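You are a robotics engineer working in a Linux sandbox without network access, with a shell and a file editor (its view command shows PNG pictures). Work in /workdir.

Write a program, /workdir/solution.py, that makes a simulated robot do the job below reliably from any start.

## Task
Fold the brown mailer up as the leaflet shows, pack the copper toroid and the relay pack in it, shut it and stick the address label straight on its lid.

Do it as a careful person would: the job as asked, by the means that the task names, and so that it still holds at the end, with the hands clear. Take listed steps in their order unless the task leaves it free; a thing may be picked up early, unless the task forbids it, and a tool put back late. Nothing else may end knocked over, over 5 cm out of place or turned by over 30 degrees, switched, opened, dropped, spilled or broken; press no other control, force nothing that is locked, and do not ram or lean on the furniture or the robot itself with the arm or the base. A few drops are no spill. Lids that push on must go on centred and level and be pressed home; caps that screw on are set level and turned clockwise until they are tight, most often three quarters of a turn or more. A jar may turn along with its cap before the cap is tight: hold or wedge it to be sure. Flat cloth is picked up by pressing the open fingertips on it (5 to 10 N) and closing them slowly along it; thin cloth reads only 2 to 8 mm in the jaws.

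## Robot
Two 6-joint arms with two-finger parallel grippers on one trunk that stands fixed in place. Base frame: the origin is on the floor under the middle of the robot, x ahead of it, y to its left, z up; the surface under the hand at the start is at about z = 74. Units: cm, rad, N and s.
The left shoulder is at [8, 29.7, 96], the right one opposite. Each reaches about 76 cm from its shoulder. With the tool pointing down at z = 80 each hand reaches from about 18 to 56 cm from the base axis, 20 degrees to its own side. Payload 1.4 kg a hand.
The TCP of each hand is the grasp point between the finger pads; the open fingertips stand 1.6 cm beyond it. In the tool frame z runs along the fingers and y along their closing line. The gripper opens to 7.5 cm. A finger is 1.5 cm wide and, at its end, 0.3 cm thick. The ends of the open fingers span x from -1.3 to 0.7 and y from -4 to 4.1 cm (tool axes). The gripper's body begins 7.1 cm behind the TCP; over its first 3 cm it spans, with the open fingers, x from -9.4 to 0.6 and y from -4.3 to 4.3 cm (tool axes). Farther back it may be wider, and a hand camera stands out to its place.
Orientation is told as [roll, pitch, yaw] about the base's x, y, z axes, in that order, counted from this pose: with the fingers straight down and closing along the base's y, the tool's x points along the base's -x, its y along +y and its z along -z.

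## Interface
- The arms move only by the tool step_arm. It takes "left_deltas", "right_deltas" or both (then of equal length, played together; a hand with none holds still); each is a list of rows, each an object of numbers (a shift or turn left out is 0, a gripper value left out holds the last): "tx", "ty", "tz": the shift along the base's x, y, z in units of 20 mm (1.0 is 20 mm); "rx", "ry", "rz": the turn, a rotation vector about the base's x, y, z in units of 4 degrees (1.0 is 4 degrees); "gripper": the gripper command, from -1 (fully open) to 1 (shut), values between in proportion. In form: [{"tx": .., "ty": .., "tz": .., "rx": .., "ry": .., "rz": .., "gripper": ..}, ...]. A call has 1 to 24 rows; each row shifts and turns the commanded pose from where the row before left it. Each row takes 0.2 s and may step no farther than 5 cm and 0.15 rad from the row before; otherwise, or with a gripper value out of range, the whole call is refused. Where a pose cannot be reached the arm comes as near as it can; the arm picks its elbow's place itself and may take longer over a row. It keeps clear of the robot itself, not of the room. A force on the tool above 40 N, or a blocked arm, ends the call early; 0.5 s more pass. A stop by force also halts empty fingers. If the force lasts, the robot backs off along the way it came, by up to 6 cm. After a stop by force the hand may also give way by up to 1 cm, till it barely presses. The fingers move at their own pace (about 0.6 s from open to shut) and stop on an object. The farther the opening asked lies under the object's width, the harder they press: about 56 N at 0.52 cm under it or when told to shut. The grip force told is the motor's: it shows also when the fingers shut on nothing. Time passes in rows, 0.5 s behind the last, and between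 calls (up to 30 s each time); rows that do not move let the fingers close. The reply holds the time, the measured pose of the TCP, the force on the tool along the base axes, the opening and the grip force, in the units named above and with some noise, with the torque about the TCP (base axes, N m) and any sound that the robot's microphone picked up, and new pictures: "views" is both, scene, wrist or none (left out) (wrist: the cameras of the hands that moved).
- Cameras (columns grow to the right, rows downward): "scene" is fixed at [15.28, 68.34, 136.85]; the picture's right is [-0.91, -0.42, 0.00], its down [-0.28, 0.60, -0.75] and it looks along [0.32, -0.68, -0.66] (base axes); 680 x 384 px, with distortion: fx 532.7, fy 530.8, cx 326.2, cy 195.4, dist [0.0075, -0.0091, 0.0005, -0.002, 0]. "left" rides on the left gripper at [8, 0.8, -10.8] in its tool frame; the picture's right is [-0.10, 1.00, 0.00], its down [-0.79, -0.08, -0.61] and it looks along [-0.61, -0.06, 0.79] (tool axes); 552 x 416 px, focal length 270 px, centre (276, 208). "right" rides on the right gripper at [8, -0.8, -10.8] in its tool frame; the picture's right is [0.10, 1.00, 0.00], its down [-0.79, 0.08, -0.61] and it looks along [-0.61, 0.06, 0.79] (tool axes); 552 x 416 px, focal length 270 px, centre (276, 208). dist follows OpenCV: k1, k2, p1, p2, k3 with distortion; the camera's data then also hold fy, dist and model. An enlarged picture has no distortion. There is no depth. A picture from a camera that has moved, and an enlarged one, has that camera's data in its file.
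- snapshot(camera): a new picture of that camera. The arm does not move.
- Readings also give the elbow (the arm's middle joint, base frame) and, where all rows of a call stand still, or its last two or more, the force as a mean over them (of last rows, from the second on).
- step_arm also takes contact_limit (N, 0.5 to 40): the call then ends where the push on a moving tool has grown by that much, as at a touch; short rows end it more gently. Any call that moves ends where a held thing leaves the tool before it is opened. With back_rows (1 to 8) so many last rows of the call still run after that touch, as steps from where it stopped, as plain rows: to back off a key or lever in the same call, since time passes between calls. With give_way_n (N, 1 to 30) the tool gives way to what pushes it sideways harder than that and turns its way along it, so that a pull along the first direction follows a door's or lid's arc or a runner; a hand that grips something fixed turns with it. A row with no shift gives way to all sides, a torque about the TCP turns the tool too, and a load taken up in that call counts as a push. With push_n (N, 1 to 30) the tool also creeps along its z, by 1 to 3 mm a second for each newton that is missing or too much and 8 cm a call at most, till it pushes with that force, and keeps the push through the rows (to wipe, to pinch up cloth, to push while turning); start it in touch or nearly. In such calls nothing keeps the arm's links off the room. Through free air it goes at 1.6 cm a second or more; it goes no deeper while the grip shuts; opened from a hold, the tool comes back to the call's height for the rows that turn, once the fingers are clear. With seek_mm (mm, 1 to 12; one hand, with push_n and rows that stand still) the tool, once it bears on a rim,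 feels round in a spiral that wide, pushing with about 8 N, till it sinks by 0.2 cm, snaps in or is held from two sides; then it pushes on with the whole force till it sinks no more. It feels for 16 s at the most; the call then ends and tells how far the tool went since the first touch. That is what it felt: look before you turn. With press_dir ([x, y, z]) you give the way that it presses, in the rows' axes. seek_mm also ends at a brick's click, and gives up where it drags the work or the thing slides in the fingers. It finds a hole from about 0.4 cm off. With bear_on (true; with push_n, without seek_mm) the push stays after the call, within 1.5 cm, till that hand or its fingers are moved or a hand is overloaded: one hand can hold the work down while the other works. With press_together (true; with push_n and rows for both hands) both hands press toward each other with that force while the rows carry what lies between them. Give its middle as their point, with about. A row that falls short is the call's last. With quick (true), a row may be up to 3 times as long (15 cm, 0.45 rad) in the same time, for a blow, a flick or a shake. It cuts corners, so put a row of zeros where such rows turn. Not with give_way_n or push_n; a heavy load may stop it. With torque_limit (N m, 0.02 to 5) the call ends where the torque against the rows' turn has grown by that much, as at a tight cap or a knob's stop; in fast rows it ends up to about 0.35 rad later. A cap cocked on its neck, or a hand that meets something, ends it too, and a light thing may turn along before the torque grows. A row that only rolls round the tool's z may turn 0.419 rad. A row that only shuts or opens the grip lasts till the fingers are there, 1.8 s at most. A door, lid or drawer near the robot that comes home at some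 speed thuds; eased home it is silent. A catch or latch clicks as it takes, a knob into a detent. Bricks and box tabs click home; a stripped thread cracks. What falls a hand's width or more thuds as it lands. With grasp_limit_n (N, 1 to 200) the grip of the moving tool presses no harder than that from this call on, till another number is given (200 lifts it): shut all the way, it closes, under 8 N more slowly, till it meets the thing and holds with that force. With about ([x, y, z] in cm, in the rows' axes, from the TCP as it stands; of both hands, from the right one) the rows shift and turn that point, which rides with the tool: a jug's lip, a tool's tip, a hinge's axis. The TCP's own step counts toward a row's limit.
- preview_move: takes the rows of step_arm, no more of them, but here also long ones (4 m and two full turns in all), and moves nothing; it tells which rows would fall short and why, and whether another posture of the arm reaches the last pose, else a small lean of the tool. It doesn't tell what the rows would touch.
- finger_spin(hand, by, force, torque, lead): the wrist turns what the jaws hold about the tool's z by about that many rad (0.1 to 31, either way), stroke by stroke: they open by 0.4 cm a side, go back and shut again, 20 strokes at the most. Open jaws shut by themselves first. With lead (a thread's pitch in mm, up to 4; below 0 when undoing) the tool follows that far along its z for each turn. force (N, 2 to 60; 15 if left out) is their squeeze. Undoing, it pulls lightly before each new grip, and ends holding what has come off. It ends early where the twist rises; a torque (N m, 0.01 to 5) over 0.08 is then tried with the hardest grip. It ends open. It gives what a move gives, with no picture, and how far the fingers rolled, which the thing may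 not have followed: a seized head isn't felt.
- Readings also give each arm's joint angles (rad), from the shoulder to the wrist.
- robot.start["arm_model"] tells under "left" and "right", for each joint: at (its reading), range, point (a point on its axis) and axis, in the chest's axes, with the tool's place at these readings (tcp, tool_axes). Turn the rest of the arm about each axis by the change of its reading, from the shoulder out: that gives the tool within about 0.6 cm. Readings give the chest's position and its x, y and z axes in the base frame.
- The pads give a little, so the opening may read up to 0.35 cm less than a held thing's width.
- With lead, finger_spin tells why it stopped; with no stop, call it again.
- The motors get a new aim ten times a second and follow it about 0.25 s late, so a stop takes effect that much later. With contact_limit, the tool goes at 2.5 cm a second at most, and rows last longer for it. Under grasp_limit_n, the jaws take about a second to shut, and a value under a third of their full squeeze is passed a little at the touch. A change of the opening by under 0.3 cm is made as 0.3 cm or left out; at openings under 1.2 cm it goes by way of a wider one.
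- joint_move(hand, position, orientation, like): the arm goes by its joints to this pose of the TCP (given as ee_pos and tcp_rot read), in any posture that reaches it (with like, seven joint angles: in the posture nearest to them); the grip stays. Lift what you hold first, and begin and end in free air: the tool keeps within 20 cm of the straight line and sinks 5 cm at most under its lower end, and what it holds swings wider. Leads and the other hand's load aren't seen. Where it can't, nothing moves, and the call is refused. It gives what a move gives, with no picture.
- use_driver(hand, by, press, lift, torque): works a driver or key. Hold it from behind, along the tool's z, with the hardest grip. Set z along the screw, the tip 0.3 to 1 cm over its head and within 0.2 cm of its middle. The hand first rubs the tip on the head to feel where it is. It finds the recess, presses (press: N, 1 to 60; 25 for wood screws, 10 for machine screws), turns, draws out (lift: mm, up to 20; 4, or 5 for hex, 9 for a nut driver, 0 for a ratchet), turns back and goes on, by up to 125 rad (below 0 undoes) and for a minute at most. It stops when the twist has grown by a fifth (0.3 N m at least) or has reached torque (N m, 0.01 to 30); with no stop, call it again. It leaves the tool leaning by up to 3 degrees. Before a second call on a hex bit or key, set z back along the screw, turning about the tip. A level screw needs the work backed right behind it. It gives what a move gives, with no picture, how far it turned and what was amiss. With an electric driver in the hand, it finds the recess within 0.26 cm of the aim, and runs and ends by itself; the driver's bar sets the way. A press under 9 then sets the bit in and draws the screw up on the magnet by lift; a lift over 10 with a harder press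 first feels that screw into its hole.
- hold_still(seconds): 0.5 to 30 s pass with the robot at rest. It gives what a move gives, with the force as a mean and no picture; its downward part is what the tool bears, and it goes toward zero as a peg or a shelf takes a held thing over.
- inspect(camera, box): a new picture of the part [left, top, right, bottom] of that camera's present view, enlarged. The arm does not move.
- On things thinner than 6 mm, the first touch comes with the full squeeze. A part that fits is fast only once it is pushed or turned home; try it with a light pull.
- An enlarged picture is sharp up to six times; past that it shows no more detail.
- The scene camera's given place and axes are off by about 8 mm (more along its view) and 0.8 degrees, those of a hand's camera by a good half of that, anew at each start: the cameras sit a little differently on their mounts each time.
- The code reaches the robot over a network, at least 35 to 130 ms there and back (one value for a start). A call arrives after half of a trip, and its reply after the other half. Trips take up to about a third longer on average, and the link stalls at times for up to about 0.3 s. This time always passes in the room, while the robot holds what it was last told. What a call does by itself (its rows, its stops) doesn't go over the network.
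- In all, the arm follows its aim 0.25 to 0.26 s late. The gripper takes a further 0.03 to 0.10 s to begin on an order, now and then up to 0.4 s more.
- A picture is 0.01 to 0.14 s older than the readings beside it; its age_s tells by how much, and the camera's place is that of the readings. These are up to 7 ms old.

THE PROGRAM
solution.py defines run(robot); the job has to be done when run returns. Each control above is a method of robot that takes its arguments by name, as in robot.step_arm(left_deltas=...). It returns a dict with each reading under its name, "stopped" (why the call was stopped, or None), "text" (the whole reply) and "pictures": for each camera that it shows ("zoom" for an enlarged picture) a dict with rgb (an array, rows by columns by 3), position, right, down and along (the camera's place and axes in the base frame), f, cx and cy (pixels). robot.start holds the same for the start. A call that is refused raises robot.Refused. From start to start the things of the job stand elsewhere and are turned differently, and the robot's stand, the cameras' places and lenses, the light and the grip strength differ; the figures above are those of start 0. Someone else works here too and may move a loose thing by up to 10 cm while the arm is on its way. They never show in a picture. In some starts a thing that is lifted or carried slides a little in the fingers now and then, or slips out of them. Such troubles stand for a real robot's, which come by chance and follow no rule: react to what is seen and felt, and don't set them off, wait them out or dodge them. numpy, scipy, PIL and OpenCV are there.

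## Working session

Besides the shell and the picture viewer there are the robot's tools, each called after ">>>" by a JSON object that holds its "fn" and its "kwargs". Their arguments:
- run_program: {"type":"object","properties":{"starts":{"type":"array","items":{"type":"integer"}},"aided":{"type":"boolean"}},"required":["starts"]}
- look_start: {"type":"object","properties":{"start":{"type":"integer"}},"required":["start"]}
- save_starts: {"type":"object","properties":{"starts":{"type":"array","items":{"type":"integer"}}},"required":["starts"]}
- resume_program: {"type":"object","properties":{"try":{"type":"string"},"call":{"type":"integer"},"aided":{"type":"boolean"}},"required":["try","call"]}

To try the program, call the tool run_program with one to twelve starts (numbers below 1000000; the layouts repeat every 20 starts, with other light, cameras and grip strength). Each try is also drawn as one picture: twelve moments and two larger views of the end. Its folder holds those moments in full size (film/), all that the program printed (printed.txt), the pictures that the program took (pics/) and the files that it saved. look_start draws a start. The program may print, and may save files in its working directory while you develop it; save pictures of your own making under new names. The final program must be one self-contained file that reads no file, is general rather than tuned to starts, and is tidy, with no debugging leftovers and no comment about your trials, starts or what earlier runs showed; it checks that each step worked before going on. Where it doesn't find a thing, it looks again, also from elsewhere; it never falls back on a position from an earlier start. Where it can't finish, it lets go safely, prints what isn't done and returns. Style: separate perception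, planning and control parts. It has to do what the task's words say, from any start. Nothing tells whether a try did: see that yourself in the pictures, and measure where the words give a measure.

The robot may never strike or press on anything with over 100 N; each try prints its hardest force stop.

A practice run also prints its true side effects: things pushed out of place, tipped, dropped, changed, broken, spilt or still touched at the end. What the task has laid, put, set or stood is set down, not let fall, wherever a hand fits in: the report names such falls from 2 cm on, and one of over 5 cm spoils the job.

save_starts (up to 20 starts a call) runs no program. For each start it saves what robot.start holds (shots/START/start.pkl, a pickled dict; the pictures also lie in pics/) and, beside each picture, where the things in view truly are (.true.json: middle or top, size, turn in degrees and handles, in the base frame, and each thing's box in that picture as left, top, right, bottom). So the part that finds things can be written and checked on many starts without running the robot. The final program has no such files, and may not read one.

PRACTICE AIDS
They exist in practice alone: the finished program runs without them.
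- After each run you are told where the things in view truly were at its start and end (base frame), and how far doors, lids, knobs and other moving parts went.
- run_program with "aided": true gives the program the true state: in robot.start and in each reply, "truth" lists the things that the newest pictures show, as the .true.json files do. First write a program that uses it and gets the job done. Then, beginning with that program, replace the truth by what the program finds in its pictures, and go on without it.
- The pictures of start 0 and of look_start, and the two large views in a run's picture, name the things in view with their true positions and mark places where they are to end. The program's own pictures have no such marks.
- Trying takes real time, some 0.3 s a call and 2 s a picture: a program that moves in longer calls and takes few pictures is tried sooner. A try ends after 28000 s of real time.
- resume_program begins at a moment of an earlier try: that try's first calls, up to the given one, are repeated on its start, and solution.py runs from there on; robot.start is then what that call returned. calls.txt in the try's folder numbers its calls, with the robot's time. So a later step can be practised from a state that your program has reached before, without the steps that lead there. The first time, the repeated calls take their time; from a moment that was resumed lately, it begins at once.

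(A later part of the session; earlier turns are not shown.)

```bash
cd /workdir && cat src/36_pushes.py src/40_control.py
```

```text
def _finger_surface():
    """Points over the finger on the tool's +y side, with the jaws shut."""
    points = []
    for back in np.r_[np.arange(0, 3, 0.25), np.arange(3, 7.3, 0.5)]:
        low, high, thickness = finger_section(back)
        points += [(x, y, TIP - back) for x in np.linspace(low, high, 3 + int(2 * (high - low))) for y in (0, thickness)]
    return np.array(points)


FINGER_SURFACE = _finger_surface()


def leaning(side, back, camera):
    """Tool axes with the wrist so many degrees toward the mailer's right and toward its front."""
    return aimed(Z + X * math.tan(rad(side)) - Y * math.tan(rad(back)), camera)


class Stage:
    """A moment of a push: hinge angles (degrees), the fingertip's spot on the panel, the tool's axes, the force,
    how far the finger stays off the panel, and the opening."""

    def __init__(self, angles, spot, axes, force=0.0, off=0.0, width=0.0):
        self.angles, self.spot, self.axes, self.force, self.off, self.width = angles, vec(*spot), axes, force, off, width

    def toward(self, other, share):
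        mix = lambda a, b: a + (b - a) * share
        return Stage({name: mix(angle, other.angles[name]) for name, angle in self.angles.items()},
                     mix(self.spot, other.spot), blend(pose(rotation=self.axes), pose(rotation=other.axes), share)[:3, :3],
                     mix(self.force, other.force), mix(self.off, other.off), mix(self.width, other.width))


class Push:
    """Turns panels by pushing on the outside of one of them with a finger, while the other hand holds the mailer."""

    def __init__(self, hand, panel, angles, stages, returns, holds, finger=0, touched=(), reach_in=4.5):
        """`returns` are the stages on the way back; `finger` picks one of the open fingers by its side of the tool;
        `touched` are further panels that the fingers may touch; `holds` gives the other hand's choices for a frame."""
        self.hand, self.panel, self.rest, self.stages, self.returns = hand, panel, angles, stages, returns
        self.holds, self.finger, self.touched, self.hold, self.reach_in = holds, finger, [panel, *touched], None, reach_in

    def tip(self, stage):
        return vec(0, self.finger * stage.width / 2, TIP)

    def angles(self, stage):
        return {**self.rest, **{name: rad(angle) for name, angle in stage.angles.items()}}

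    def normal(self, stage):
        return panel_poses(self.angles(stage))[self.panel][:3, 2]

    def step(self, stage, more=0.0):
        """The step at which the finger lies against the panel, by its tip or by its face."""
        panel = panel_poses(self.angles(stage))[self.panel]
        tool = placed(stage.axes, apply(panel, vec(*stage.spot, 0)), self.tip(stage))
        sides = [self.finger] if stage.width else (-1, 1)
        surface = np.vstack([(FINGER_SURFACE + Y * stage.width / 2) * [1, side, 1] for side in sides])
        local = apply(inv(panel) @ tool, surface)
        through = np.where(inside_polygon(PANELS[self.panel][3], local), local[:, 2], -np.inf)
        first = np.argmax(through)
        return Step(pose(-panel[:3, 2] * (through[first] + stage.off)) @ tool, stage.width,
                    panel[:3, 2] * (stage.force + more), surface[first])

    def between(self, a, b, stride=0.9):
        """The stages after a up to b, one for each row."""
        stages = (a, a.toward(b, 0.5), b)
        tools = [self.step(stage).target for stage in stages]
        tips = [apply(tool, self.tip(stage)) for tool, stage in zip(tools, stages)]
        count = math.ceil(max(np.linalg.norm(np.diff(tips, axis=0), axis=1).sum() / stride, gap(tools[0], tools[2])[1] / 0.07, 1))
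        return [a.toward(b, (i + 1) / count) for i in range(count)]

    def drawn_back(self, stage, share=1.0):
        return self.step(stage).target @ pose(-Z * self.reach_in * share)

    def fits(self, room, frame, _):
        """Whether both hands have room with the mailer in this frame; chooses the holding hand's pose."""
        stages = self.stages[:1] + [a.toward(b, share) for a, b in zip(self.stages, self.stages[1:]) for share in (0.5, 1)]
        stroke = [self.step(stage) for stage in stages]
        ends = [Step(self.drawn_back(stage), stage.width) for stage in (self.stages[0], self.returns[-1])]
        if not room.allows(self.hand, [step.within(frame) for step in stroke + ends], None):
            return False
        states = [self.angles(stage) for stage in stages]
        others = [name for name in PANEL_NAMES if name not in self.touched]
        for state, step in zip(states, stroke):
            postures = room.postures(self.hand, frame @ step.target, step.width)
            if (card_gap(postures, standing_card(frame, [state], self.touched), slice(None)) < 0.2
                    or card_gap(postures, standing_card(frame, [state], others), slice(FINGER_BALLS, None)) < 0.4):
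                return False
        self.hold = choose_hold(room, OTHER[self.hand], frame, self.holds(frame), stroke + ends, states)
        return self.hold is not None


class Swing(Push):
    """Turns a panel that is gripped by its faces; the stages give the tool's axes in the flat blank."""

    def step(self, stage, more=0.0):
        panel = panel_poses(self.angles(stage))[self.panel]
        return Step(panel @ placed(stage.axes, vec(*stage.spot, CARD / 2), (0, 0, TIP)), stage.width)


def pressing(hand, points):
    return lambda frame: presses(hand, points, frame)


def among(holds):
    return lambda _: holds


def card_gap(postures, card, balls):
    """Least distance from some of a hand's balls to these points of card."""
    return (cKDTree(card).query(postures.centres[balls])[0] - postures.radii[balls]).min() if len(card) else np.inf


def back_wall_pushes(angles, start, end, hands=HANDS):
    """The ways to lift the back wall over by the side edge of the tuck."""
    for lean, back in ((48, 20), (48, 35), (48, 45)):
        for hand in hands:
            s = SIDES[hand]
            stage = lambda wall, force, off=0.0: Stage(
                {"back": wall, "lid": 9 * force, "tuck": 2 * force}, (5.6 * s, 21),
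                leaning(s * lean, np.interp(wall, [20, 80], [back, 0]), -Y), force, off)
            stages = [stage(start, 0, 0 if start < 20 else 1.5)]
            stages += [stage(wall, 0.9) for wall in np.linspace(start + 12, end, math.ceil((end - start) / 30))]
            anchors = [(-7 * s, -2), (-7.8 * s, -3)] if start < 20 else [(-u * s, -2.5) for u in (12, 13.5, 16.5)]
            yield Push(hand, "tuck", angles, stages, [stage(0.56 * end, 0, 0.8)], pressing(OTHER[hand], anchors))


def ear_pushes(name, angles, end=150):
    """The ways to sweep an ear round until it nearly lies on its wall."""
    hand, wall = name.split()[:2]
    s, start = SIDES[hand], deg(angles[name])
    if wall == "front":
        spot, ways = (11.9 * s, -6.7), [(42, (12, 10, 5, 0), (0,) * 4), (42, (8, 5, 0, 0), (15, 15, 10, 0)), (38, (3, 0, 0, -5), (0,) * 4)]
    else:
        spot, ways = (11.9 * s, 6.6), [(50, (0, 22, 34, 30), (100, 100, 95, 20)), (46, (0, 15, 26, 24), (90, 90, 60, 5))]
    for side, *courses in ways:
        def stage(ear, force, off=0.0):
            back, turn = (np.interp(ear, [10, 45, 90, 135], course) for course in courses)
            return Stage({name: ear, wall: 78 + 6 * force * math.cos(rad(ear))}, spot,
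                         leaning(s * side, back, s * heading(rad(-s * turn))), force, off)
        stages = [stage(start, 0, 1.2)] + [stage(ear, np.interp(ear, [30, 90], [2.2, 1.6]))
                                           for ear in np.linspace(start + 25, end, math.ceil((end - start) / 32))]
        yield Push(hand, name, angles, stages, [stage(115, 0), stage(0.55 * end, 0, 0.7)],
                   pressing(OTHER[hand], [(-u * s, -0.5) for u in (0, 2, 4, 6)]))


def roll_pushes(side, angles):
    """The ways to raise a side wall and curl its strip over the ears, ending with a finger on either side of it."""
    s = SIDES[side]
    names = [side + part for part in (" outer", " top", " inner")]
    for back in (25, 18):
        def stage(wall, top, inner, reach, lean, force, width=0.0):
            return Stage(dict(zip(names, (wall, top, inner))), (s * (15.11 + reach), np.interp(wall, [15, 70], [-2.2, 0])),
                         leaning(s * lean, np.interp(wall, [20, 90], [5, back]), -Y), force, 0, width)
        stages = [stage(5, 4, 3, 4.4, 52, 0), stage(15, 12, 6, 4.2, 48, 0.7), stage(40, 22, 10, 3.6, 32, 0.7),
                  stage(65, 22, 10, 3.6, 15, 0.7), stage(88, 24, 10, 3.6, 5, 0.8), stage(92, 48, 12, 3.6, 0, 1.6, 3.0),
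                  stage(91, 76, 12, 3.8, 0, 1.6, 5.8), stage(90, 96, 20, 4.0, 0, 1.6, 5.2),
                  stage(90, 96, 48, 4.2, 0, 1.6, 3.8), stage(90, 90, 70, 4.2, 0, 1.6, 2.4)]
        yield Push(side, names[2], {**angles, "front": rad(89)}, stages, stages[-1:], among(front_grips(OTHER[side], angles)), s,
                   names[:2] + [side + " front ear", side + " back ear"])


def swing(hand, name, angles, spot, axes, wall, end, rest):
    """Takes a panel where it stands, turns it to an angle with the back wall at another, and lets it back to rest."""
    start = [deg(angles[part]) for part in ("back", name)]
    stage = lambda back, angle, width: Stage({"back": back, name: angle}, spot, axes, 0, 0, width)
    return Swing(hand, name, angles, [stage(*start, 3), stage(*start, 0), stage(wall, end / 2, 0), stage(wall, end, 0)],
                 [stage(wall, rest, 0), stage(wall, rest, 2)], among(ridge_presses(OTHER[hand])), touched=["lid"])


def wing_swings(side, angles):
    """The ways to crease a wing while the lid stands open."""
    s = SIDES[side]
    for end in (155, 146):
        for wall in (80, 70, 62):
            for slant in (52, 58):
                yield swing(side, side + " wing", angles, (10.9 * s, 15.0), aimed(Y + s * X * math.tan(rad(slant)), s * X), wall, end, 90)


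def tuck_swings(angles):
    """The ways to crease the tuck while the lid stands open."""
    for end in (108, 100, 92):
        for slant in (55, 62):
            for hand, s in SIDES.items():
                yield swing(hand, "tuck", angles, (2.5 * s, 21.2), aimed(Y + s * X * math.tan(rad(slant)), s * X), 61, end, 0.58 * end)


def lid_pushes(angles, end=58):
    """The ways to bend the lid forward until the wings are between the side walls."""
    for lean, back in ((25, 0), (35, 0), (35, 12)):
        for hand, s in SIDES.items():
            stage = lambda wall, lid, force, off=0.0: Stage({"back": wall, "lid": lid}, (0, 16.5), leaning(s * lean, back, -Y), force, off)
            stages = [stage(deg(angles["back"]), deg(angles["lid"]), 0, 1.5)] + [stage(92, lid, 1.8) for lid in np.linspace(10, end, 3)]
            yield Push(hand, "lid", angles, stages, [stage(86, 0.5 * end, 0, 0.8)], among(ridge_presses(OTHER[hand])), touched=["tuck"])


def shut_pushes(angles):
    """The ways to lead the tuck in behind the front wall with one finger, ending with the other on the lid."""
    start = [deg(angles[name]) for name in ("back", "lid", "tuck")]
    for lean in (22, 32, 12):
        for hand, s in SIDES.items():
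            axes = leaning(s * lean, 11, s * X)
            stage = lambda state, force, off=0.0: Stage(dict(zip(("back", "lid", "tuck"), state)), (2 * s, 22.2), axes, force, off, 5.2)
            stages = [stage(start, 0, 1.5), stage((86, max(start[1], 42), 85), 2), stage((86, 57, 104), 2.5), stage((86, 68, 106), 2.5)]
            yield Push(hand, "tuck", angles, stages, stages[-1:], among(ridge_presses(OTHER[hand])), int(np.sign(-axes[1, 1])), ["lid", "front"])
# ---------------------------------------------------------------- control

JOINT_SLACK = rad([0.06, 0.07, 0.08, 0.15, 0.15, 0.4])
JOINT_FRICTION = rad([0.4, 1.2, 1.0, 0.75, 0.8, 0.8])  # how far each joint trails its command
JOINT_DELAY = vec(0, 0, 0, 0.9, 0.9, 0.8)  # rows by which the wrist follows later than the arm


class Arm:
    """One arm: turns true tool poses into commands, with its errors and friction allowed for."""

    def __init__(self, start, hand, belief):
        self.hand, self.belief = hand, belief
        self.kinematics = Kinematics(start, hand)
        self.drive, self.trim, self.lead, self.q = np.zeros(6), np.zeros(6), np.zeros(6), None
        self.friction = np.array([JOINT_FRICTION, JOINT_FRICTION])
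        self.width = OPEN
        self.read(start)
        self.command = self.reading
        self.aim = self.sent = self.q
        self.nominal_mount = self.mount = inv(self.reading) @ Picture(start["pictures"][hand], hand).read

    def read(self, reply):
        self.reading, self.q_before = read_pose(reply, self.hand), self.q
        self.q = self.kinematics.solve(self.reading, self.kinematics.angles(reply))[0]
        self.opening = reply[self.hand + "_grip_width"]

    def forget_command(self):
        self.command, self.aim = self.reading, self.q

    def basis(self, q):
        return error_basis(self.kinematics, q, self.drive)

    def true_pose(self, q):
        return twisted(self.kinematics.chain(q)[0], self.belief.arm_error(self.hand, self.basis(q)))

    @property
    def tool(self):
        return self.true_pose(self.q)

    @property
    def goal(self):
        return self.true_pose(self.aim)

    @property
    def miss(self):
        """How far the fingertips are from their aim."""
        tips = [[0, s * self.width / 2, TIP] for s in (-1, 1)]
        read, aimed = (apply(self.kinematics.chain(q)[0], tips) for q in (self.q, self.aim))
        return np.linalg.norm(read - aimed, axis=1).max()

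    def joints_for(self, target, seed):
        """Joint readings at which the tool is truly at the target, and the miss in cm."""
        q = seed
        for _ in range(2):
            error = self.belief.arm_error(self.hand, self.basis(q))
            q, miss = self.kinematics.solve(twisted(target, -error), q)
        return q, miss

    def learn_friction(self):
        """After a move in free air: takes each joint's lag as its friction in that direction."""
        lag = (self.sent - self.q) * np.sign(self.drive)
        moved = (np.abs(self.drive) > 0.99) & (np.abs(self.q - self.q_before) > rad(0.15))
        side, joint = (self.drive > 0).astype(int)[moved], np.flatnonzero(moved)
        self.friction[side, joint] = np.clip(lag[moved], 0.2 * JOINT_FRICTION[moved], 2 * JOINT_FRICTION[moved])

    def correct(self):
        """Sets the leads so that the next row takes out what is left of the last move's error."""
        error = self.aim - self.q
        off = np.abs(error) > JOINT_SLACK
        onward = off & (error * self.drive > 0)
        self.trim = np.where(onward, np.clip(self.trim + 0.9 * error, -JOINT_FRICTION * 1.5, JOINT_FRICTION * 1.5),
                             np.where(off, 0, self.trim))
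        self.drive = np.where(off, np.sign(error), self.drive)

    def rows(self, path):
        """The commands for a list of steps, and one more in which the wrist comes to rest."""
        angles = [self.aim]
        for step in path:
            q, miss = self.joints_for(step.target, angles[-1])
            if miss > 0.3:
                raise Trouble(f"out of the {self.hand} arm's reach")
            angles.append(q)
        moves = np.diff(angles + angles[-1:] * 2, axis=0)
        ahead = JOINT_DELAY * (moves[:-1] + moves[1:]) / 2
        ahead[0] += JOINT_DELAY * moves[0] / 2
        rows = []
        for step, q, extra in zip(path + path[-1:], angles[1:] + angles[-1:], ahead):
            self.width = self.width if step.width is None else step.width
            rows.append(self.row(q, step.force, step.at, extra))
        return rows

    def row(self, q, force=None, at=None, ahead=0.0):
        """The next command on the way to these joint angles, while pushing with a force."""
        lead = np.zeros(6) if force is None else self.kinematics.lead(q, force, at)
        drive = np.clip(self.drive + (q - self.aim + 0.2 * (lead - self.lead)) / rad(0.05), -1, 1)
        self.trim = np.where(drive * self.drive > 0, self.trim, 0) * np.exp(-np.abs(q - self.aim) / rad(15))
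        self.drive, self.aim, self.lead = drive, q, lead
        q = q + 0.8 * drive * np.where(drive > 0, self.friction[1], self.friction[0]) + self.trim + lead + ahead
        self.sent = q
        target = self.kinematics.chain(np.clip(q, *(self.kinematics.limits + [0.004, -0.004]).T))[0]
        distance, angle = gap(self.command, target)
        target = blend(self.command, target, min(1.0, 4.9 / max(distance, 1e-9), 0.148 / max(angle, 1e-9)))
        shift = (target[:3, 3] - self.command[:3, 3]) / 2
        turn = deg(rotvec(target[:3, :3] @ self.command[:3, :3].T)) / 4
        self.command = target
        row = dict(zip(("tx", "ty", "tz", "rx", "ry", "rz"), map(float, np.r_[shift, turn])))
        row["gripper"] = float(np.clip(1 - 2 * self.width / OPEN, -1, 1))
        return row


class Rig:
    """The robot: both arms and the cameras."""

    def __init__(self, robot):
        self.robot, self.belief = robot, Belief()
        self.arms = {hand: Arm(robot.start, hand, self.belief) for hand in HANDS}
        self.room = Room({hand: arm.kinematics for hand, arm in self.arms.items()})
        self.reply, self.clicks = robot.start, 0

    def send(self, rows, **options):
        """One call; returns the number of rows that were played."""
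        self.reply = self.robot.step_arm(**{hand + "_deltas": r for hand, r in rows.items()}, **options)
        for arm in self.arms.values():
            arm.read(self.reply)
        self.clicks += "click" in str(self.reply.get("heard"))
        if "out of reach" in self.reply["text"]:
            raise Trouble("a move fell short")
        stop = self.reply["stopped"]
        if not stop:
            return len(next(iter(rows.values())))
        print("stopped:", stop)
        for hand in rows:
            self.arms[hand].forget_command()
        if "left the tool" not in stop:
            raise Trouble("a hand was stopped")
        row = re.search(r"row (\d+)", stop)
        return int(row[1]) if row else 1

    def play(self, paths, **options):
        """Plays lists of steps, one for each hand, together."""
        first, count = 0, max(map(len, paths.values()))
        while first < count:
            part = range(first, min(first + 23, count))
            played = self.send({hand: self.arms[hand].rows([path[min(i, len(path) - 1)] for i in part])
                                for hand, path in paths.items()}, **options)
            first += min(played, len(part)) if not self.reply["stopped"] else max(1, min(played, len(part)) - 1)

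    def line(self, start, end, speed=2.5, **step):
        distance, angle = gap(start, end)
        count = max(1, math.ceil(max(distance / speed, angle / min(0.1, speed * 0.06))))
        return [Step(blend(start, end, (i + 1) / count), **step) for i in range(count)]

    def go(self, speed=2.5, width=None, force=None, rest=0, **targets):
        """Straight moves of one or both hands."""
        self.play({hand: self.line(self.arms[hand].goal, target, speed, width=width, force=force)
                   + [Step(target, width, force)] * rest for hand, target in targets.items()})

    def follow(self, route, widths):
        """Moves through a list of joint angles for each hand, at the greatest allowed pace."""
        paths = {hand: [] for hand in HANDS}
        for start, end in zip(route, route[1:]):
            for stage in sweep(self.room, start, end, 3.5, 0.11):
                for hand in HANDS:
                    paths[hand].append(Step(stage[hand], widths.get(hand)))
        moved = [hand for hand in HANDS if hand in widths or any(np.any(way[hand] != route[0][hand]) for way in route)]
        self.play({hand: paths[hand] for hand in moved})

    def travel(self, widths=None, **targets):
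        """Takes one or both hands through free air to these poses."""
        card = apply(self.belief.box, mailer_points(self.belief.angles))
        jaws = {hand: (widths or {}).get(hand, arm.width) for hand, arm in self.arms.items()}
        route = plan_route(self.room, {hand: arm.goal for hand, arm in self.arms.items()}, targets, jaws, card)
        self.follow(route, widths or {})

    def settle(self, *hands, within=0.08, tries=4):
        """In free air: corrects the hands until their fingertips are where they were sent."""
        for attempt in range(tries):
            arms = [self.arms[hand] for hand in hands if self.arms[hand].miss > within]
            if not arms:
                break
            for arm in arms:
                if attempt:
                    arm.correct()
                else:
                    arm.learn_friction()
                    arm.trim = np.zeros(6)
            self.send({arm.hand: [arm.row(arm.aim) for _ in range(2)] for arm in arms})

    def wrap_picture(self, data, source):
        picture = Picture(data, source)
        if source != "scene":
            arm = self.arms[source]
            picture.tool, picture.basis, picture.mount = arm.reading, arm.basis(arm.q), arm.mount
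        self.belief.place_camera(picture)
        return picture

    def picture(self, source, box=None):
        if box is None:
            return self.wrap_picture(self.robot.snapshot(camera=source)["pictures"][source], source)
        reply = self.robot.inspect(camera=source, box=[int(v) for v in box])
        return self.wrap_picture(reply["pictures"]["zoom"], source)
```

```bash
cd /workdir && cat src/50_folding.py exp/dev.py exp/skills.py exp/e45.py an15.py an10.py an7.py
```

```text
# ---------------------------------------------------------------- control: working on the card


class Bench:
    """Both hands at work on the mailer."""

    def __init__(self, rig):
        self.rig, self.belief, self.room, self.arms = rig, rig.belief, rig.room, rig.arms
        self.holding = {}

    def play(self, frame, options=None, **paths):
        self.rig.play({hand: [step.within(frame) for step in path] for hand, path in paths.items()}, **options or {})

    def nudged(self, shift, turn):
        """Notes that the mailer may have slid by so many cm and degrees."""
        self.belief.loosen("box", [shift, shift, 0, 0, 0, rad(turn)])

    def look(self, *hands):
        for hand in hands:
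            self.belief.hand_moved(hand)
        return fit_mailer(self.belief, [self.rig.picture(hand) for hand in hands], (20, 12, 8, 5, 3, 3))

    def choose(self, ways, name):
        frame = self.belief.box
        card = standing_card(frame, [self.belief.angles], family(name))
        plan = next((way for way in ways if way.fits(self.room, frame, card)), None)
        if plan is None:
            raise Trouble(f"no room to fold the {name}")
        return plan

    def drag(self, goal):
        """Slides the blank to a new place."""
        start, card = self.belief.box, standing_card(np.eye(4), [self.belief.angles])
        plan = next((way for way in drags(start, goal, self.belief.angles) if way.fits(self.room, card)), None)
        if plan is None:
            raise Trouble("no room to slide the mailer")
        at = lambda hand, share: plan.tool(hand, plan.holds[hand], share)
        self.rig.travel(dict.fromkeys(HANDS, 0), **{hand: raised(plan.holds[hand], 1.5) for hand in HANDS})
        ways = {hand: at(hand, 1)[:3, 3] - at(hand, 0)[:3, 3] for hand in HANDS}
        count = math.ceil(max(np.linalg.norm(way) for way in ways.values()) / 0.9)
        pulls = {hand: 3 * way / max(np.linalg.norm(way), 1) - Z * plan.PRESS for hand, way in ways.items()}
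        self.rig.play({hand: touch_down(plan.holds[hand], plan.PRESS) + [
            Step(at(hand, (i + 1) / count), force=pulls[hand]) for i in range(count)] for hand in HANDS})
        lags = lambda: {hand: (apply(at(hand, 1), [0, 0, TIP]) - self.tip(hand, np.eye(4))) * [1, 1, 0] for hand in HANDS}
        pulls = {hand: pulls[hand] + 2 * lag for hand, lag in lags().items()}
        self.rig.play({hand: [Step(at(hand, 1), force=pulls[hand])] * 2 for hand in HANDS})
        lag = np.mean(list(lags().values()), 0)
        self.let_go(*HANDS)
        self.belief.mean[self.belief.part["box"][[0, 1, 5]]] = [*(goal[:2, 3] - lag[:2]), math.atan2(goal[1, 0], goal[0, 0])]
        self.nudged(0.6, 3)
        self.look(*HANDS)

    def tip(self, hand, frame, own=(0, 0, TIP)):
        """Where a point of the tool is, in the mailer's frame."""
        return apply(inv(frame) @ self.arms[hand].tool, own)

    def stand_on(self, plan, frame, start, at):
        """Touches down gently; returns the press to ask for so that the force read comes to the plan's."""
        gentle = plan.PRESS - 7
        self.play(frame, **{plan.hand: touch_down(start, gentle, at)})
        return float(np.clip(plan.PRESS + gentle - self.rig.reply[plan.hand + "_wrist_force"][2], gentle, plan.PRESS + 2))

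    def catch_edge(self, plan, frame):
        """Levels the two fingertips by trial until shutting them catches a flat edge; returns the tool's pose."""
        hand, tilt = plan.hand, rad(-0.7)
        self.rig.go(speed=1, **{hand: frame @ raised(plan.start(0, tilt), 0.7)})
        self.rig.settle(hand, within=0.06)
        press = self.stand_on(plan, frame, plan.start(0, tilt), plan.middle)
        opened = self.tip(hand, frame)
        for _ in range(8):
            step = lambda width: Step(plan.start(0, tilt), width, -Z * press, plan.middle)
            self.play(frame, dict(grasp_limit_n=13), **{hand: [step(6.0)] * 5})
            drift = (self.tip(hand, frame) - opened) @ plan.edge.out
            print('   tilt %.1f w %.2f f %.1f drift %.2f' % (deg(tilt), self.arms[hand].opening, self.rig.reply[hand + '_finger_force'], drift), self.rig.reply[hand + '_wrist_force'],
                  self.tip(hand, frame, plan.catching)[2].round(2), self.tip(hand, frame, plan.standing)[2].round(2))
            if self.arms[hand].opening > 6.55:
                break
            tilt += rad(0.6 if drift > 0 else -0.9)
            self.play(frame, **{hand: [step(OPEN)] * 2})
        return plan.start(0, tilt), press

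    def pinch(self, plan):
        """Raises a panel's edge with one hand."""
        hand, name, other = plan.hand, plan.edge.name, OTHER[plan.hand]
        self.rig.travel({hand: OPEN}, **{hand: self.belief.box @ raised(plan.start(0), 3.5), other: rest_pose(other)})
        self.look(hand)
        frame, angle = self.belief.box, max(slope(self.belief.angles, name), 0)
        rolls = np.linspace(0, plan.roll, math.ceil(plan.roll / rad(2.5)) + 1)
        if angle < rad(4):
            start, press = self.catch_edge(plan, frame)
            path = plan.rolling(start, rolls[1:], press + 2)
        else:
            start = plan.start(angle, rad(0.7))
            self.rig.go(speed=1, **{hand: frame @ raised(start, 0.7)})
            press = self.stand_on(plan, frame, start, plan.standing)
            path = plan.rolling(start, [0, 0, 0], press) + plan.rolling(start, rolls, press + 2)
        self.play(frame, dict(grasp_limit_n=13), **{hand: path})
        self.note("rolled", plan, frame)
        self.open_pinch(hand, frame, path[-1])
        self.belief.expect(name, deg(self.belief.angles[name]) + 8, 8)
        self.look(hand)

    def fold_over(self, plan, end, dwell=0):
        """Pushes a raised panel over to an angle, so that its crease takes a set."""
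        hand, holder, edge, frame = plan.hand, OTHER[plan.hand], plan.edge, self.belief.box
        start = self.belief.angles[edge.name]
        depth = min(plan.DEPTH, edge.length * math.sin(start) - 0.4)
        self.rig.travel(dict.fromkeys(HANDS, 0), **{hand: frame @ plan.tool(start, -1.5, 1.0), holder: frame @ plan.hold.approach})
        path = [Step(plan.tool(start, depth * k, beyond)) for k, beyond in ((0, 0.9), (1, 0.9), (1, 0.7), (1, 0.4), (1, 0.1))]
        path += [Step(plan.tool(start, depth), force=-edge.out * push) for push in (1.5, 3)]
        self.play(frame, **{hand: path, holder: plan.hold.taking()})
        self.holding[holder] = (frame, plan.hold)
        angles = np.r_[np.arange(deg(start) + 5, 55, 5), np.arange(max(60, deg(start) + 5), end, 9), end]
        extra = 0.0
        for part in np.split(angles, np.searchsorted(angles, [65, 100, 130])):
            path = [Step(plan.tool(rad(a), depth), force=edge.direction(rad(a + 90)) * edge.moment / (edge.length - depth)
                         - edge.out * (np.interp(a, [30, 70], [3, 0]) + extra * math.sin(rad(a))) - Z * np.interp(a, [140, 175], [0, 5]))
                    for a in part]
            if path:
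                self.play(frame, **{hand: path})
                lag = self.tip(hand, frame, plan.corner) - apply(path[-1].target, plan.corner)
                extra += 1.5 * (lag @ edge.out) * (part[-1] > 80)
                print('   at', part[-1], 'lag', lag @ edge.out, lag[2], {AB(AL(n)): v for n, v in peek(self.rig, edge.hinge, 12).items() if abs(v) > 1.5})
        if dwell:
            self.rig.robot.hold_still(seconds=dwell)
        self.note("folded", plan, frame)
        path = [Step(plan.tool(rad(a), depth)) for a in np.arange(end - 14, 75, -14)]
        self.play(frame, **{hand: path + [Step(pose(edge.out * 0.5 * k + Z * 0.9 * k) @ path[-1].target) for k in (1, 2, 3)]})
        self.nudged(0.2, 1)
        self.belief.expect(edge.name, 0.56 * end, 7)

    def take_hold(self, holder, hold, widths=None, **goals):
        """Brings the holding hand to its hold, unless it is there already; the other hand goes to its goal."""
        widths = dict(widths or {})
        there = holder in self.holding and gap(self.holding[holder][1].tool, hold.tool)[0] < 0.1
        self.release(*goals, *[] if there else [holder])
        if not there:
            widths[holder], goals[holder] = hold.width, self.belief.box @ hold.approach
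        if goals:
            self.rig.travel(widths, **goals)
        if not there:
            self.look(*goals)
            self.play(self.belief.box, **{holder: hold.taking()})
            self.holding[holder] = (self.belief.box, hold)

    def release(self, *hands):
        """Takes these hands off the mailer, if they hold it."""
        held = {hand: self.holding.pop(hand) for hand in hands if hand in self.holding}
        if held:
            self.rig.play({hand: [step.within(frame) for step in hold.leaving()] for hand, (frame, hold) in held.items()})

    def reach_in(self, plan):
        first = plan.stages[0]
        self.play(self.belief.box, **{plan.hand: [Step(plan.drawn_back(first, share)) for share in (0.75, 0.5, 0.3, 0.15, 0, 0)]})

    def push(self, plan, dwell=0):
        first = plan.stages[0]
        self.take_hold(OTHER[plan.hand], plan.hold, {plan.hand: first.width}, **{plan.hand: self.belief.box @ plan.drawn_back(first)})
        self.reach_in(plan)
        self.sweep(plan)
        self.come_back(plan, dwell)

    def roll(self, side):
        """Raises a side wall, rolls its strip over the ears and presses the tab home."""
        plan, holder, s = self.choose(roll_pushes(side, self.belief.angles), side + " outer"), OTHER[side], SIDES[side]
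        axes, grip = plan.stages[0].axes, plan.hold
        under = lambda out, height=0.0: placed(axes, vec(s * (19.2 + out), -2.2, 0.95 + height), tip_corner(axes, -Z))
        self.take_hold(holder, grip, {side: 0}, **{side: self.belief.box @ under(3.5, 2)})
        frame = self.belief.box
        self.play(frame, **{holder: [Step(grip.at(grip.start, rad(tilt))) for tilt in (3, 7, 11, 15, 18, 18)],
                            side: [Step(under(3.5, height)) for height in (1.5, 1, 0.6, 0.3, 0.1, 0)]})
        self.rig.settle(side, within=0.15, tries=2)
        self.play(frame, **{side: [Step(under(out)) for out in (2.6, 1.7, 0.8, 0)]})
        self.note("under", plan, frame)
        lowering = [Step(grip.at(grip.start + (rad(89) - grip.start) * k, rad(18) * (1 - k))) for k in (0.2, 0.4, 0.6, 0.8, 1)]
        self.play(frame, **{holder: lowering + [Step(grip.tool, force=grip.force)],
                            side: [plan.step(stage) for stage in plan.between(*plan.stages[:2], 0.7)]})
        self.sweep(plan, 1, feedback=False)
        self.seat_tab(side, frame, plan.stages[-1].axes)
        self.release(holder)
        self.nudged(0.4, 1.5)
        for name in (" outer", " top", " inner", " front ear", " back ear"):
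            self.belief.expect(side + name, 89.5, 1)
        self.belief.expect("front", 88, 3)

    def seat_tab(self, side, frame, axes):
        """Squeezes a rolled wall and strokes it downward until its tab clicks."""
        astride, clicks = lambda z: placed(axes, vec(SIDES[side] * 8.4, 0, z), (0, 0, TIP)), self.rig.clicks
        self.play(frame, **{side: [Step(astride(1.6), 1.7)] * 2 + [Step(astride(1.9), 0)] * 4})
        for squeeze in (6, 7.5, 5):
            self.play(frame, dict(grasp_limit_n=squeeze), **{side: [Step(astride(1.9), 0)] * 6})
            print("light", self.arms[side].opening, self.rig.reply[side + "_finger_force"], self.tip(side, frame))
            self.play(frame, **{side: [Step(astride(z), 0, -Z * squeeze * k) for z, k in ((1.6, 0.3), (1.3, 0.6), (1, 0.9), (0.7, 1.2), (0.7, 1.2))]})
            print("stroked", self.arms[side].opening, self.rig.reply[side + "_finger_force"], self.tip(side, frame), self.rig.clicks - clicks, self.rig.reply[side + "_wrist_force"])
            self.play(frame, dict(grasp_limit_n=200), **{side: [Step(astride(1.2), 0)] + [Step(astride(1.2), 1.6)] * 3})
            if self.rig.clicks > clicks:
                break
            self.play(frame, **{side: [Step(astride(1.9), 1.6)] * 2 + [Step(astride(1.9), 0)] * 4})
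        self.play(frame, **{side: [Step(astride(1.4) @ pose(-Z * back), 3) for back in (0, 1, 3, 5, 7)]})
        if self.rig.clicks == clicks:
            raise Trouble(f"the {side} wall's tab did not click")

    def get_under_lid(self, pinch, push):
        """One hand lifts the flat back wall a little by its ear, and the other slips a finger under the tuck."""
        self.rig.travel({pinch.hand: OPEN, push.hand: 0}, **{pinch.hand: self.belief.box @ raised(pinch.start(0), 3.5),
                                                             push.hand: self.belief.box @ push.drawn_back(push.stages[0])})
        self.look(*HANDS)
        frame = self.belief.box
        start, press = self.catch_edge(pinch, frame)
        path = pinch.rolling(start, rad([0, 2, 4, 6, 8]), press + 2)
        self.play(frame, dict(grasp_limit_n=13), **{pinch.hand: path})
        self.reach_in(push)
        held = self.arms[pinch.hand].opening > 6.3
        self.note("under", push, frame)
        self.open_pinch(pinch.hand, frame, path[-1])
        return held

    def open_pinch(self, hand, frame, last):
        self.play(frame, dict(grasp_limit_n=200), **{hand: [Step(last.target, OPEN, last.force * k, last.at) for k in (1, 1, 0.5, 0)]
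                                                     + [Step(raised(last.target, z)) for z in (0.5, 1.5, 3)]})
        self.nudged(0.4, 2)

    def sweep(self, plan, first=0, feedback=True):
        """Carries out a push from one of its stages on; the holding hand stays down."""
        hand, frame = plan.hand, self.belief.box
        more = 0.0
        for a, b in zip(plan.stages[first:], plan.stages[first + 1:]):
            stages = plan.between(a, b)
            for _ in range(3):
                path = [plan.step(stage, more) for stage in stages]
                self.play(frame, **{hand: path})
                lag = apply(path[-1].target, plan.tip(b)) - self.tip(hand, frame, plan.tip(b))
                more, stages = np.clip(more + 1.2 * feedback * lag @ plan.normal(b), -1, 5), [b]
                if abs(lag @ plan.normal(b)) < 0.45 or not feedback:
                    break
            print('   at', [round(a) for a in b.angles.values()], 'lag', lag, 'more %.1f' % more, {AB(AL(n)): round(v) for n, v in peek(self.rig, (0, 3, 6), 16).items() if AL(n) in list(b.angles) + ['back', 'lid']})

    def come_back(self, plan, dwell):
        """Lets the crease take its set, and follows the panel back."""
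        hand, frame = plan.hand, self.belief.box
        if dwell:
            self.rig.robot.hold_still(seconds=dwell)
        self.note("pushed", plan, frame)
        stages = plan.stages[-1:] + plan.returns
        self.play(frame, **{hand: [plan.step(stage) for a, b in zip(stages, stages[1:]) for stage in plan.between(a, b, 2.0)]
                                  + [Step(plan.drawn_back(stages[-1], share)) for share in (0.2, 0.5, 1)]})
        self.nudged(0.2, 1)
        for name, angle in stages[-1].angles.items():
            if abs(rad(angle) - self.belief.angles[name]) > rad(3):
                self.belief.expect(name, angle, 8)

    def let_go(self, *hands, height=3):
        goals = {hand: self.arms[hand].goal for hand in hands}
        self.rig.play({hand: [Step(goal, force=-Z * press) for press in (5, 0)] + [Step(raised(goal, z)) for z in (0.5, 1.5, height)]
                       for hand, goal in goals.items()})

    def crease(self, name, end, dwell=0):
        for _ in range(5):
            if self.belief.angles[name] > rad(16):
                break
            self.pinch(self.choose(pinches(name), name))
        else:
            raise Trouble(f"the {name} did not come up")
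        plan = self.choose(folds(name), name)
        self.fold_over(plan, end, dwell)
        self.release(OTHER[plan.hand])
        self.look(*HANDS)

    def note(self, *_):
        pass
import pickle,time,os
np.set_printoptions(precision=2,suppress=True,linewidth=200)
def down(p,yaw=0,pitch=0,roll=0):
    return pose(p,rot(Z*rad(yaw))@rot(Y*rad(pitch))@rot(X*rad(roll))@TOOL_DOWN)
class Spy:
    """counts calls, keeps the newest truth"""
    def __init__(s,robot,n=0): s.r=robot; s.n=n; s.start=robot.start; s.Refused=robot.Refused; s.truth={}; s.eat(robot.start)
    def eat(s,r):
        s.fresh={t['name'].replace('brown mailer ',''):t for t in (r.get('truth') or [])}; s.truth.update(s.fresh)
    def __getattr__(s,name):
        def f(**k):
            s.n+=1; r=getattr(s.r,name)(**k); s.eat(r)
            for l in r['text'].split('\n'):
                if name not in('inspect','snapshot') and l.strip() and not l.startswith(('time','left_','right_','chest','truth','picture','stops so far','left joints','right joints')): print('   [%d] %s'%(s.n,l[:260]))
            return r
        return f
def state_of(rig):
    return dict(n=rig.robot.n,mean=rig.belief.mean,cov=rig.belief.cov,start=rig.first,arms={h:{k:v for k,v in a.__dict__.items() if k not in('belief','kinematics')} for h,a in rig.arms.items()},extra=getattr(rig,'extra',{}))
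def checkpoint(rig,name):
    pickle.dump(state_of(rig),open(name+'.pkl','wb')); print('CHECKPOINT',name,'call',rig.robot.n)
def make_rig(robot,path=None):
    if path is None:
        rig=Rig(Spy(robot)); rig.first={k:v for k,v in robot.start.items()}; return rig
    st=pickle.load(open('/workdir/runs/'+path+'.pkl','rb')); spy=Spy(robot,st['n']); spy.start=st['start']
    rig=Rig(spy); rig.first=st['start']; rig.belief.mean=st['mean']; rig.belief.cov=st['cov']; rig.extra=st['extra']
    for h,a in rig.arms.items(): a.__dict__.update(st['arms'][h])
    return rig
def overlay(rig,p,name):
    im=cv2.cvtColor(p.rgb,cv2.COLOR_RGB2BGR).copy(); poses=OUTLINE.placed(rig.belief)[0]
    for t,(_,_,_,c) in zip(poses,PANELS.values()):
        cv2.polylines(im,[(p.project(apply(t,c))*16).astype('i4')],True,(0,255,0),1,cv2.LINE_AA,4)
    cv2.imwrite(name+'.png',im)
def true_box(rig):
    m=rig.robot.truth['brown mailer']; return pose(m['centre'][:2]+[74],rot(Z*rad(m['yaw'])))
SHOT=[0]
def shot(rig,tag='',at=(0,3,3),r=17,hands=()):
    if 'sc' not in rig.__dict__: rig.sc=rig.wrap_picture(rig.first['pictures']['scene'],'scene')
    c=apply(rig.belief.box,at); u=rig.sc.project(c); w=r*rig.sc.f/np.linalg.norm(c-rig.sc.pose[:3,3]); S=rig.sc.size
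    p=rig.picture('scene',[max(0,u[0]-w*1.4),max(0,u[1]-w*.8),min(S[0],u[0]+w*1.4),min(S[1],u[1]+w*.8)])
    SHOT[0]+=1; cv2.imwrite('s%02d_%s.png'%(SHOT[0],tag),p.rgb[...,::-1]); fr=dict(rig.robot.fresh)
    for h in hands:
        q=rig.picture(h); cv2.imwrite('s%02d_%s_%s.png'%(SHOT[0],tag,h),q.rgb[...,::-1]); fr.update(rig.robot.fresh)
    m=fr.get('brown mailer',{}); ab=lambda n:''.join(w[0] for w in n.split()) if n not in('lid',) else n
    print(SHOT[0],tag,m.get('centre'),m.get('yaw'),m.get('tilt'),' '.join('%s=%d'%(ab(n),t['now']) for n,t in sorted(fr.items()) if 'now' in t and abs(t['now'])>.6))
    return p
def terr(rig,h):
    a=rig.arms[h]; return np.r_[a.tool[:3,3]-a.goal[:3,3],deg(rotvec(a.tool[:3,:3]@a.goal[:3,:3].T))]
def calibrate_dev(rig):
    m=rig.robot.truth['brown mailer']; c=np.array(m['centre']); rig.belief.set_flat(c,rad(m['yaw']),.1)
    rig.go(left=down([32,40,96]),right=down([32,-40,96]))
    for h,s in SIDES.items():
        arm=rig.arms[h]; rig.go(**{h:down([36,-s*30,92])})
        p=rig.picture(h,[166,135,386,235]); mt=find_fingertips(p,arm.nominal_mount); print(h,'mount shift',(mt@inv(arm.nominal_mount))[:3,3]); arm.mount=mt
        for d,yaw,pitch,roll in [([5,-10,14],0,0,0),([3,-4,10],50,-25,0),([0,0,10],-20,-25,20),([0,-4,9],30,0,-25),([3,-9,8],80,-10,0),([3,0,8],0,-20,0)]:
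            rig.go(**{h:down(c+[d[0],s*d[1],d[2]],s*yaw,pitch,s*roll)},rest=2); rig.belief.hand_moved(h)
            e=terr(rig,h); p=rig.picture(h); t0=arm.tool; n=fit_mailer(rig.belief,[p]); print(h,n,'track',e,'innov',arm.tool[:3,3]-t0[:3,3],deg(gap(arm.tool,t0)[1]).round(2))
        overlay(rig,p,'cal_'+h); rig.go(**{h:down([32,-s*35,94])})
    p=rig.picture('scene'); print('scene',fit_mailer(rig.belief,[p],(10,6,4,3,3))); overlay(rig,p,'cal_scene'); print(rig.belief.mean[rig.belief.part['box']])

def tp(rig,p,yaw=0,pitch=0,roll=0,at=(0,0,TIP),M=None):
    """tool pose with its point `at` on box-frame point p; yaw 0 = camera toward the front wall; pitch<0: points toward -x_tool side; """
    M=rig.belief.box if M is None else M
    R=M[:3,:3]@rot(Z*rad(90))@down(0,yaw,pitch,roll)[:3,:3]
    return pose(apply(M,p)-R@np.array(at,float),R)
def tipin(rig,h,at=(0,0,TIP),M=None):
    return apply(inv(rig.belief.box if M is None else M)@rig.arms[h].tool,at)

def peek(rig,at=(0,0,2),r=12):
    """true angles only"""
    if 'sc' not in rig.__dict__: rig.sc=rig.wrap_picture(rig.first['pictures']['scene'],'scene')
    c=apply(rig.belief.box,at); u=rig.sc.project(c); w=r*rig.sc.f/np.linalg.norm(c-rig.sc.pose[:3,3]); S=rig.sc.size
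    rig.robot.inspect(camera='scene',box=[int(v) for v in (max(0,u[0]-w*1.4),max(0,u[1]-w*.8),min(S[0],u[0]+w*1.4),min(S[1],u[1]+w*.8))])
    return {n:t['now'] for n,t in rig.robot.fresh.items() if 'now' in t}
AL=lambda n:n.replace(' wall top',' top').replace(' lid wing',' wing').replace(' wall','').replace(' flap','')
AB=lambda n:''.join(w[0] for w in n.replace('wing','g').split()) if ' ' in n else n
class Dev(Bench):
    cheat=True
    def look(s,*hands,tag='look'):
        rig=s.rig; pics=[]; fr={}
        for h in hands:
            rig.belief.hand_moved(h); pics.append(rig.picture(h)); fr.update(rig.robot.fresh)
        SHOT[0]+=1
        pickle.dump(dict(pics=[{k:v for k,v in p.__dict__.items() if k not in('smooth','warmth')} for p in pics],mean=rig.belief.mean,cov=rig.belief.cov,truth=fr),open('k%02d_%s.pkl'%(SHOT[0],tag),'wb'))
        T={AL(n):t['now'] for n,t in fr.items() if 'now' in t}
        if s.cheat:
            m=fr.get('brown mailer'); i=rig.belief.part['box']; b=rig.belief.mean[i]
            if m and (np.linalg.norm(b[:2]-m['centre'][:2])>.6 or abs(wrap(b[5]-rad(m['yaw'])))>rad(3)):
                print('   CHEAT box',b[:2],deg(b[5]).round(1)); rig.belief.mean[i[[0,1,5]]]=[*m['centre'][:2],rad(m['yaw'])]
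            for n,v in T.items():
                if n in HINGES and abs(v-deg(rig.belief.angles[n]))>1: rig.belief.expect(n,v,1)
        n=fit_mailer(rig.belief,pics,(20,12,8,5,3,3))
        for p in pics: overlay(rig,p,'s%02d_%s_%s'%(SHOT[0],tag,p.source))
        m=fr.get('brown mailer',{}); b=rig.belief.mean[rig.belief.part['box']]; A=rig.belief.angles
        print(SHOT[0],tag,'n',n,'box %.2f %.2f %.1f'%(b[0],b[1],deg(b[5])),'true',m.get('centre'),m.get('yaw'),m.get('tilt'),' '.join('%s=%d/%d'%(AB(n),v,deg(A.get(n,9))) for n,v in sorted(T.items()) if abs(v)>.6 or abs(A.get(n,9))>.02),'t',rig.reply['time'])
        return n
    def truth(s,tag='',at=(0,3,3),r=17,hands=()):
        rig=s.rig; shot(rig,tag,at,r,hands); T={AL(n):t['now'] for n,t in rig.robot.fresh.items() if 'now' in t}
        for n,v in T.items():
            if n in HINGES and abs(v-deg(rig.belief.angles[n]))>1: rig.belief.expect(n,v,1)
        return T
    def note(s,tag,plan,frame):
        if not hasattr(plan,'edge'): return s.truth(tag)
        T={AL(n):v for n,v in peek(s.rig,plan.edge.hinge,7).items()}
        print('  ',tag,plan.edge.name,plan.hand,'true',T.get(plan.edge.name),'w',s.arms[plan.hand].opening,'roll',deg(getattr(plan,'roll',0)).round(),'up',-plan.axes[:,2], 'hold',None if getattr(plan,'hold',None) is None else apply(plan.hold.tool,[0,0,TIP]))
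def moved(b,x,y,yaw): b.drag(pose((x,y,74),rot(Z*rad(yaw))))
def raise_(b,name):
    for _ in range(5):
        if b.belief.angles[name]>rad(16): return
        b.pinch(b.choose(pinches(name),name))
def run(robot):
    rig=make_rig(robot,'070_start14/moved'); b=Dev(rig); A=lambda:rig.belief.angles
    for side in ('right','left'):
        b.roll(side); b.look(*HANDS); checkpoint(rig,side+'_rolled')
    p=b.choose(tuck_pushes(A()),'tuck'); b.push(p,6); b.release(*HANDS); b.look(*HANDS); checkpoint(rig,'tuck')
    for side in HANDS:
        p=b.choose(wing_pushes(side,A()),side+' wing'); b.push(p,2); b.release(*HANDS); b.look(*HANDS); checkpoint(rig,side+'_wing')
from an10 import *
A.update(front=rad(88),back=rad(65)); A.update({n:rad(89) for n in HINGES if any(k in n for k in ('ear','outer','top','inner'))})
def m(ways,F): return ''.join(str(p.holds(F).index(p.hold)) if p.fits(room,F,None) else '.' for p in ways)
for x,yaw in ((42,-90),(40,-90),(37,-90),(34,-90)):
  F=pose((x,-.8,74),rot(Z*rad(yaw))); print('==',x,end=' ')
  B=dict(A)
  for side in HANDS: print(side,m(wing_swings(side,B),F),end=' '); B.update({side+' wing':rad(90),'back':rad(76)})
  print('tuck',m(tuck_swings(B),F),end=' ')
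  B.update(tuck=rad(58),back=rad(65))
  print('lid',m(lid_pushes(B),F),end=' ')
  B.update(lid=rad(32),back=rad(86))
  print('shut',m(shut_pushes(B),F))
F=pose((40,-.8,74),rot(Z*rad(-90)))
for p in list(wing_swings('left',A))[:4:3]: why(p,F); whyhold(p,F)
B=dict(A); B.update({'left wing':rad(90),'right wing':rad(90),'back':rad(76)})
for p in list(tuck_swings(B))[4:8:2]: why(p,F)
whyhold(p,F)
from an7 import *
def why(plan,F):
    s=plan; frame=F
    stages = s.stages[:1] + [a.toward(b, share) for a, b in zip(s.stages, s.stages[1:]) for share in (0.5, 1)]
    stroke=[s.step(x) for x in stages]+[Step(s.drawn_back(x),x.width) for x in (s.stages[0],s.returns[-1])]
    P=room.postures(s.hand,[frame@x.target for x in stroke],[x.width for x in stroke])
    print(s.hand,'margin',deg(P.margin).min().round(),'lee %.1f'%room.leeway(s.hand,P).min(),'cmd %.1f'%room.body_leeway(s.hand,room.commanded(s.hand,[x.within(F) for x in stroke])).min(),end=' ')
    g=[]
    for st_,x in zip(stages,stroke):
        p=room.postures(s.hand,F@x.target,x.width); best=(9,)
        for n in PANEL_NAMES:
            c=apply(F,mailer_points(s.angles(st_),[n])); c=c[c[:,2]>74.6]
            if len(c):
                d=cKDTree(c).query(p.centres)[0]-p.radii
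                if n in s.touched: d[:FINGER_BALLS]=9
                best=min(best,(round(d.min(),1),n,int(d.argmin())))
        g.append(best)
    k=np.argmin([b[0] for b in g]); print([float(b[0]) for b in g],g[k][1:],'fits',plan.fits(room,F,None))
A={n:0. for n in HINGES}; A.update(front=rad(80),back=rad(80)); F=pose((35.5,-1.4,74),rot(Z*rad(-97)))
if __name__=='__main__':
    print(FINGER_BALLS,len(HAND_BALLS))
    for p in ear_pushes('right back ear',A): why(p,F)
def whyhold(s,frame):
    stages = s.stages[:1] + [a.toward(b, share) for a, b in zip(s.stages, s.stages[1:]) for share in (0.5, 1)]
    stroke=[s.step(x) for x in stages]+[Step(s.drawn_back(x),x.width) for x in (s.stages[0],s.returns[-1])]
    states=[s.angles(x) for x in stages]; hand=OTHER[s.hand]
    worker = room.commanded(s.hand, [step.within(frame) for step in stroke])
    for h in s.holds(frame)[:6]:
        p=room.postures(hand, frame @ np.array([h.tool, h.approach]), h.width); best=(9,)
        for n in PANEL_NAMES:
            if n in h.touched: continue
            c=apply(frame,np.vstack([mailer_points(a,[n]) for a in states])); c=c[c[:,2]>74.6]
            if len(c):
                d=(cKDTree(c).query(p.centres)[0]-p.radii).min(0); best=min(best,(round(float(d.min()),1),n,int(d.argmin())))
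        print('     hold q',deg(p.q[0]).round(),'lee',room.leeway(hand,p).round(1),best,'arm %.1f'%clearance(p.centres[:,None],worker.centres,worker.radii).min())
import pickle,glob,time,sys
for f in sorted(glob.glob('src/*.py')): exec(open(f).read())
np.set_printoptions(precision=1,suppress=True,linewidth=200)
st=pickle.load(open('shots/14/start.pkl','rb')); room=Room({h:Kinematics(st,h) for h in HANDS})
def test(opts,up,yaws=(-130,-110,-90),xs=range(26,42,3),ys=range(-16,17,4)):
    pts=mailer_points({n:rad(90) for n in up}); pts=pts[pts[:,2]>.5]
    for x in xs:
        row=''
        for yaw in yaws:
          for y in ys:
            F=pose((x,y,74),rot(Z*rad(yaw))); ch='.'
            for k,c in enumerate(opts):
                if c.fits(room,F,apply(F,pts)): ch=str(k); break
            row+='%3s'%ch
          row+='  |'
        print(x,row)
if __name__=='__main__':
  up=[]
  for n in ('tuck','right wing','left wing','front'):
    print(n,'pinch'); test(pinches(n),up); print(n,'fold'); test(folds(n),up); up.append(n)
```

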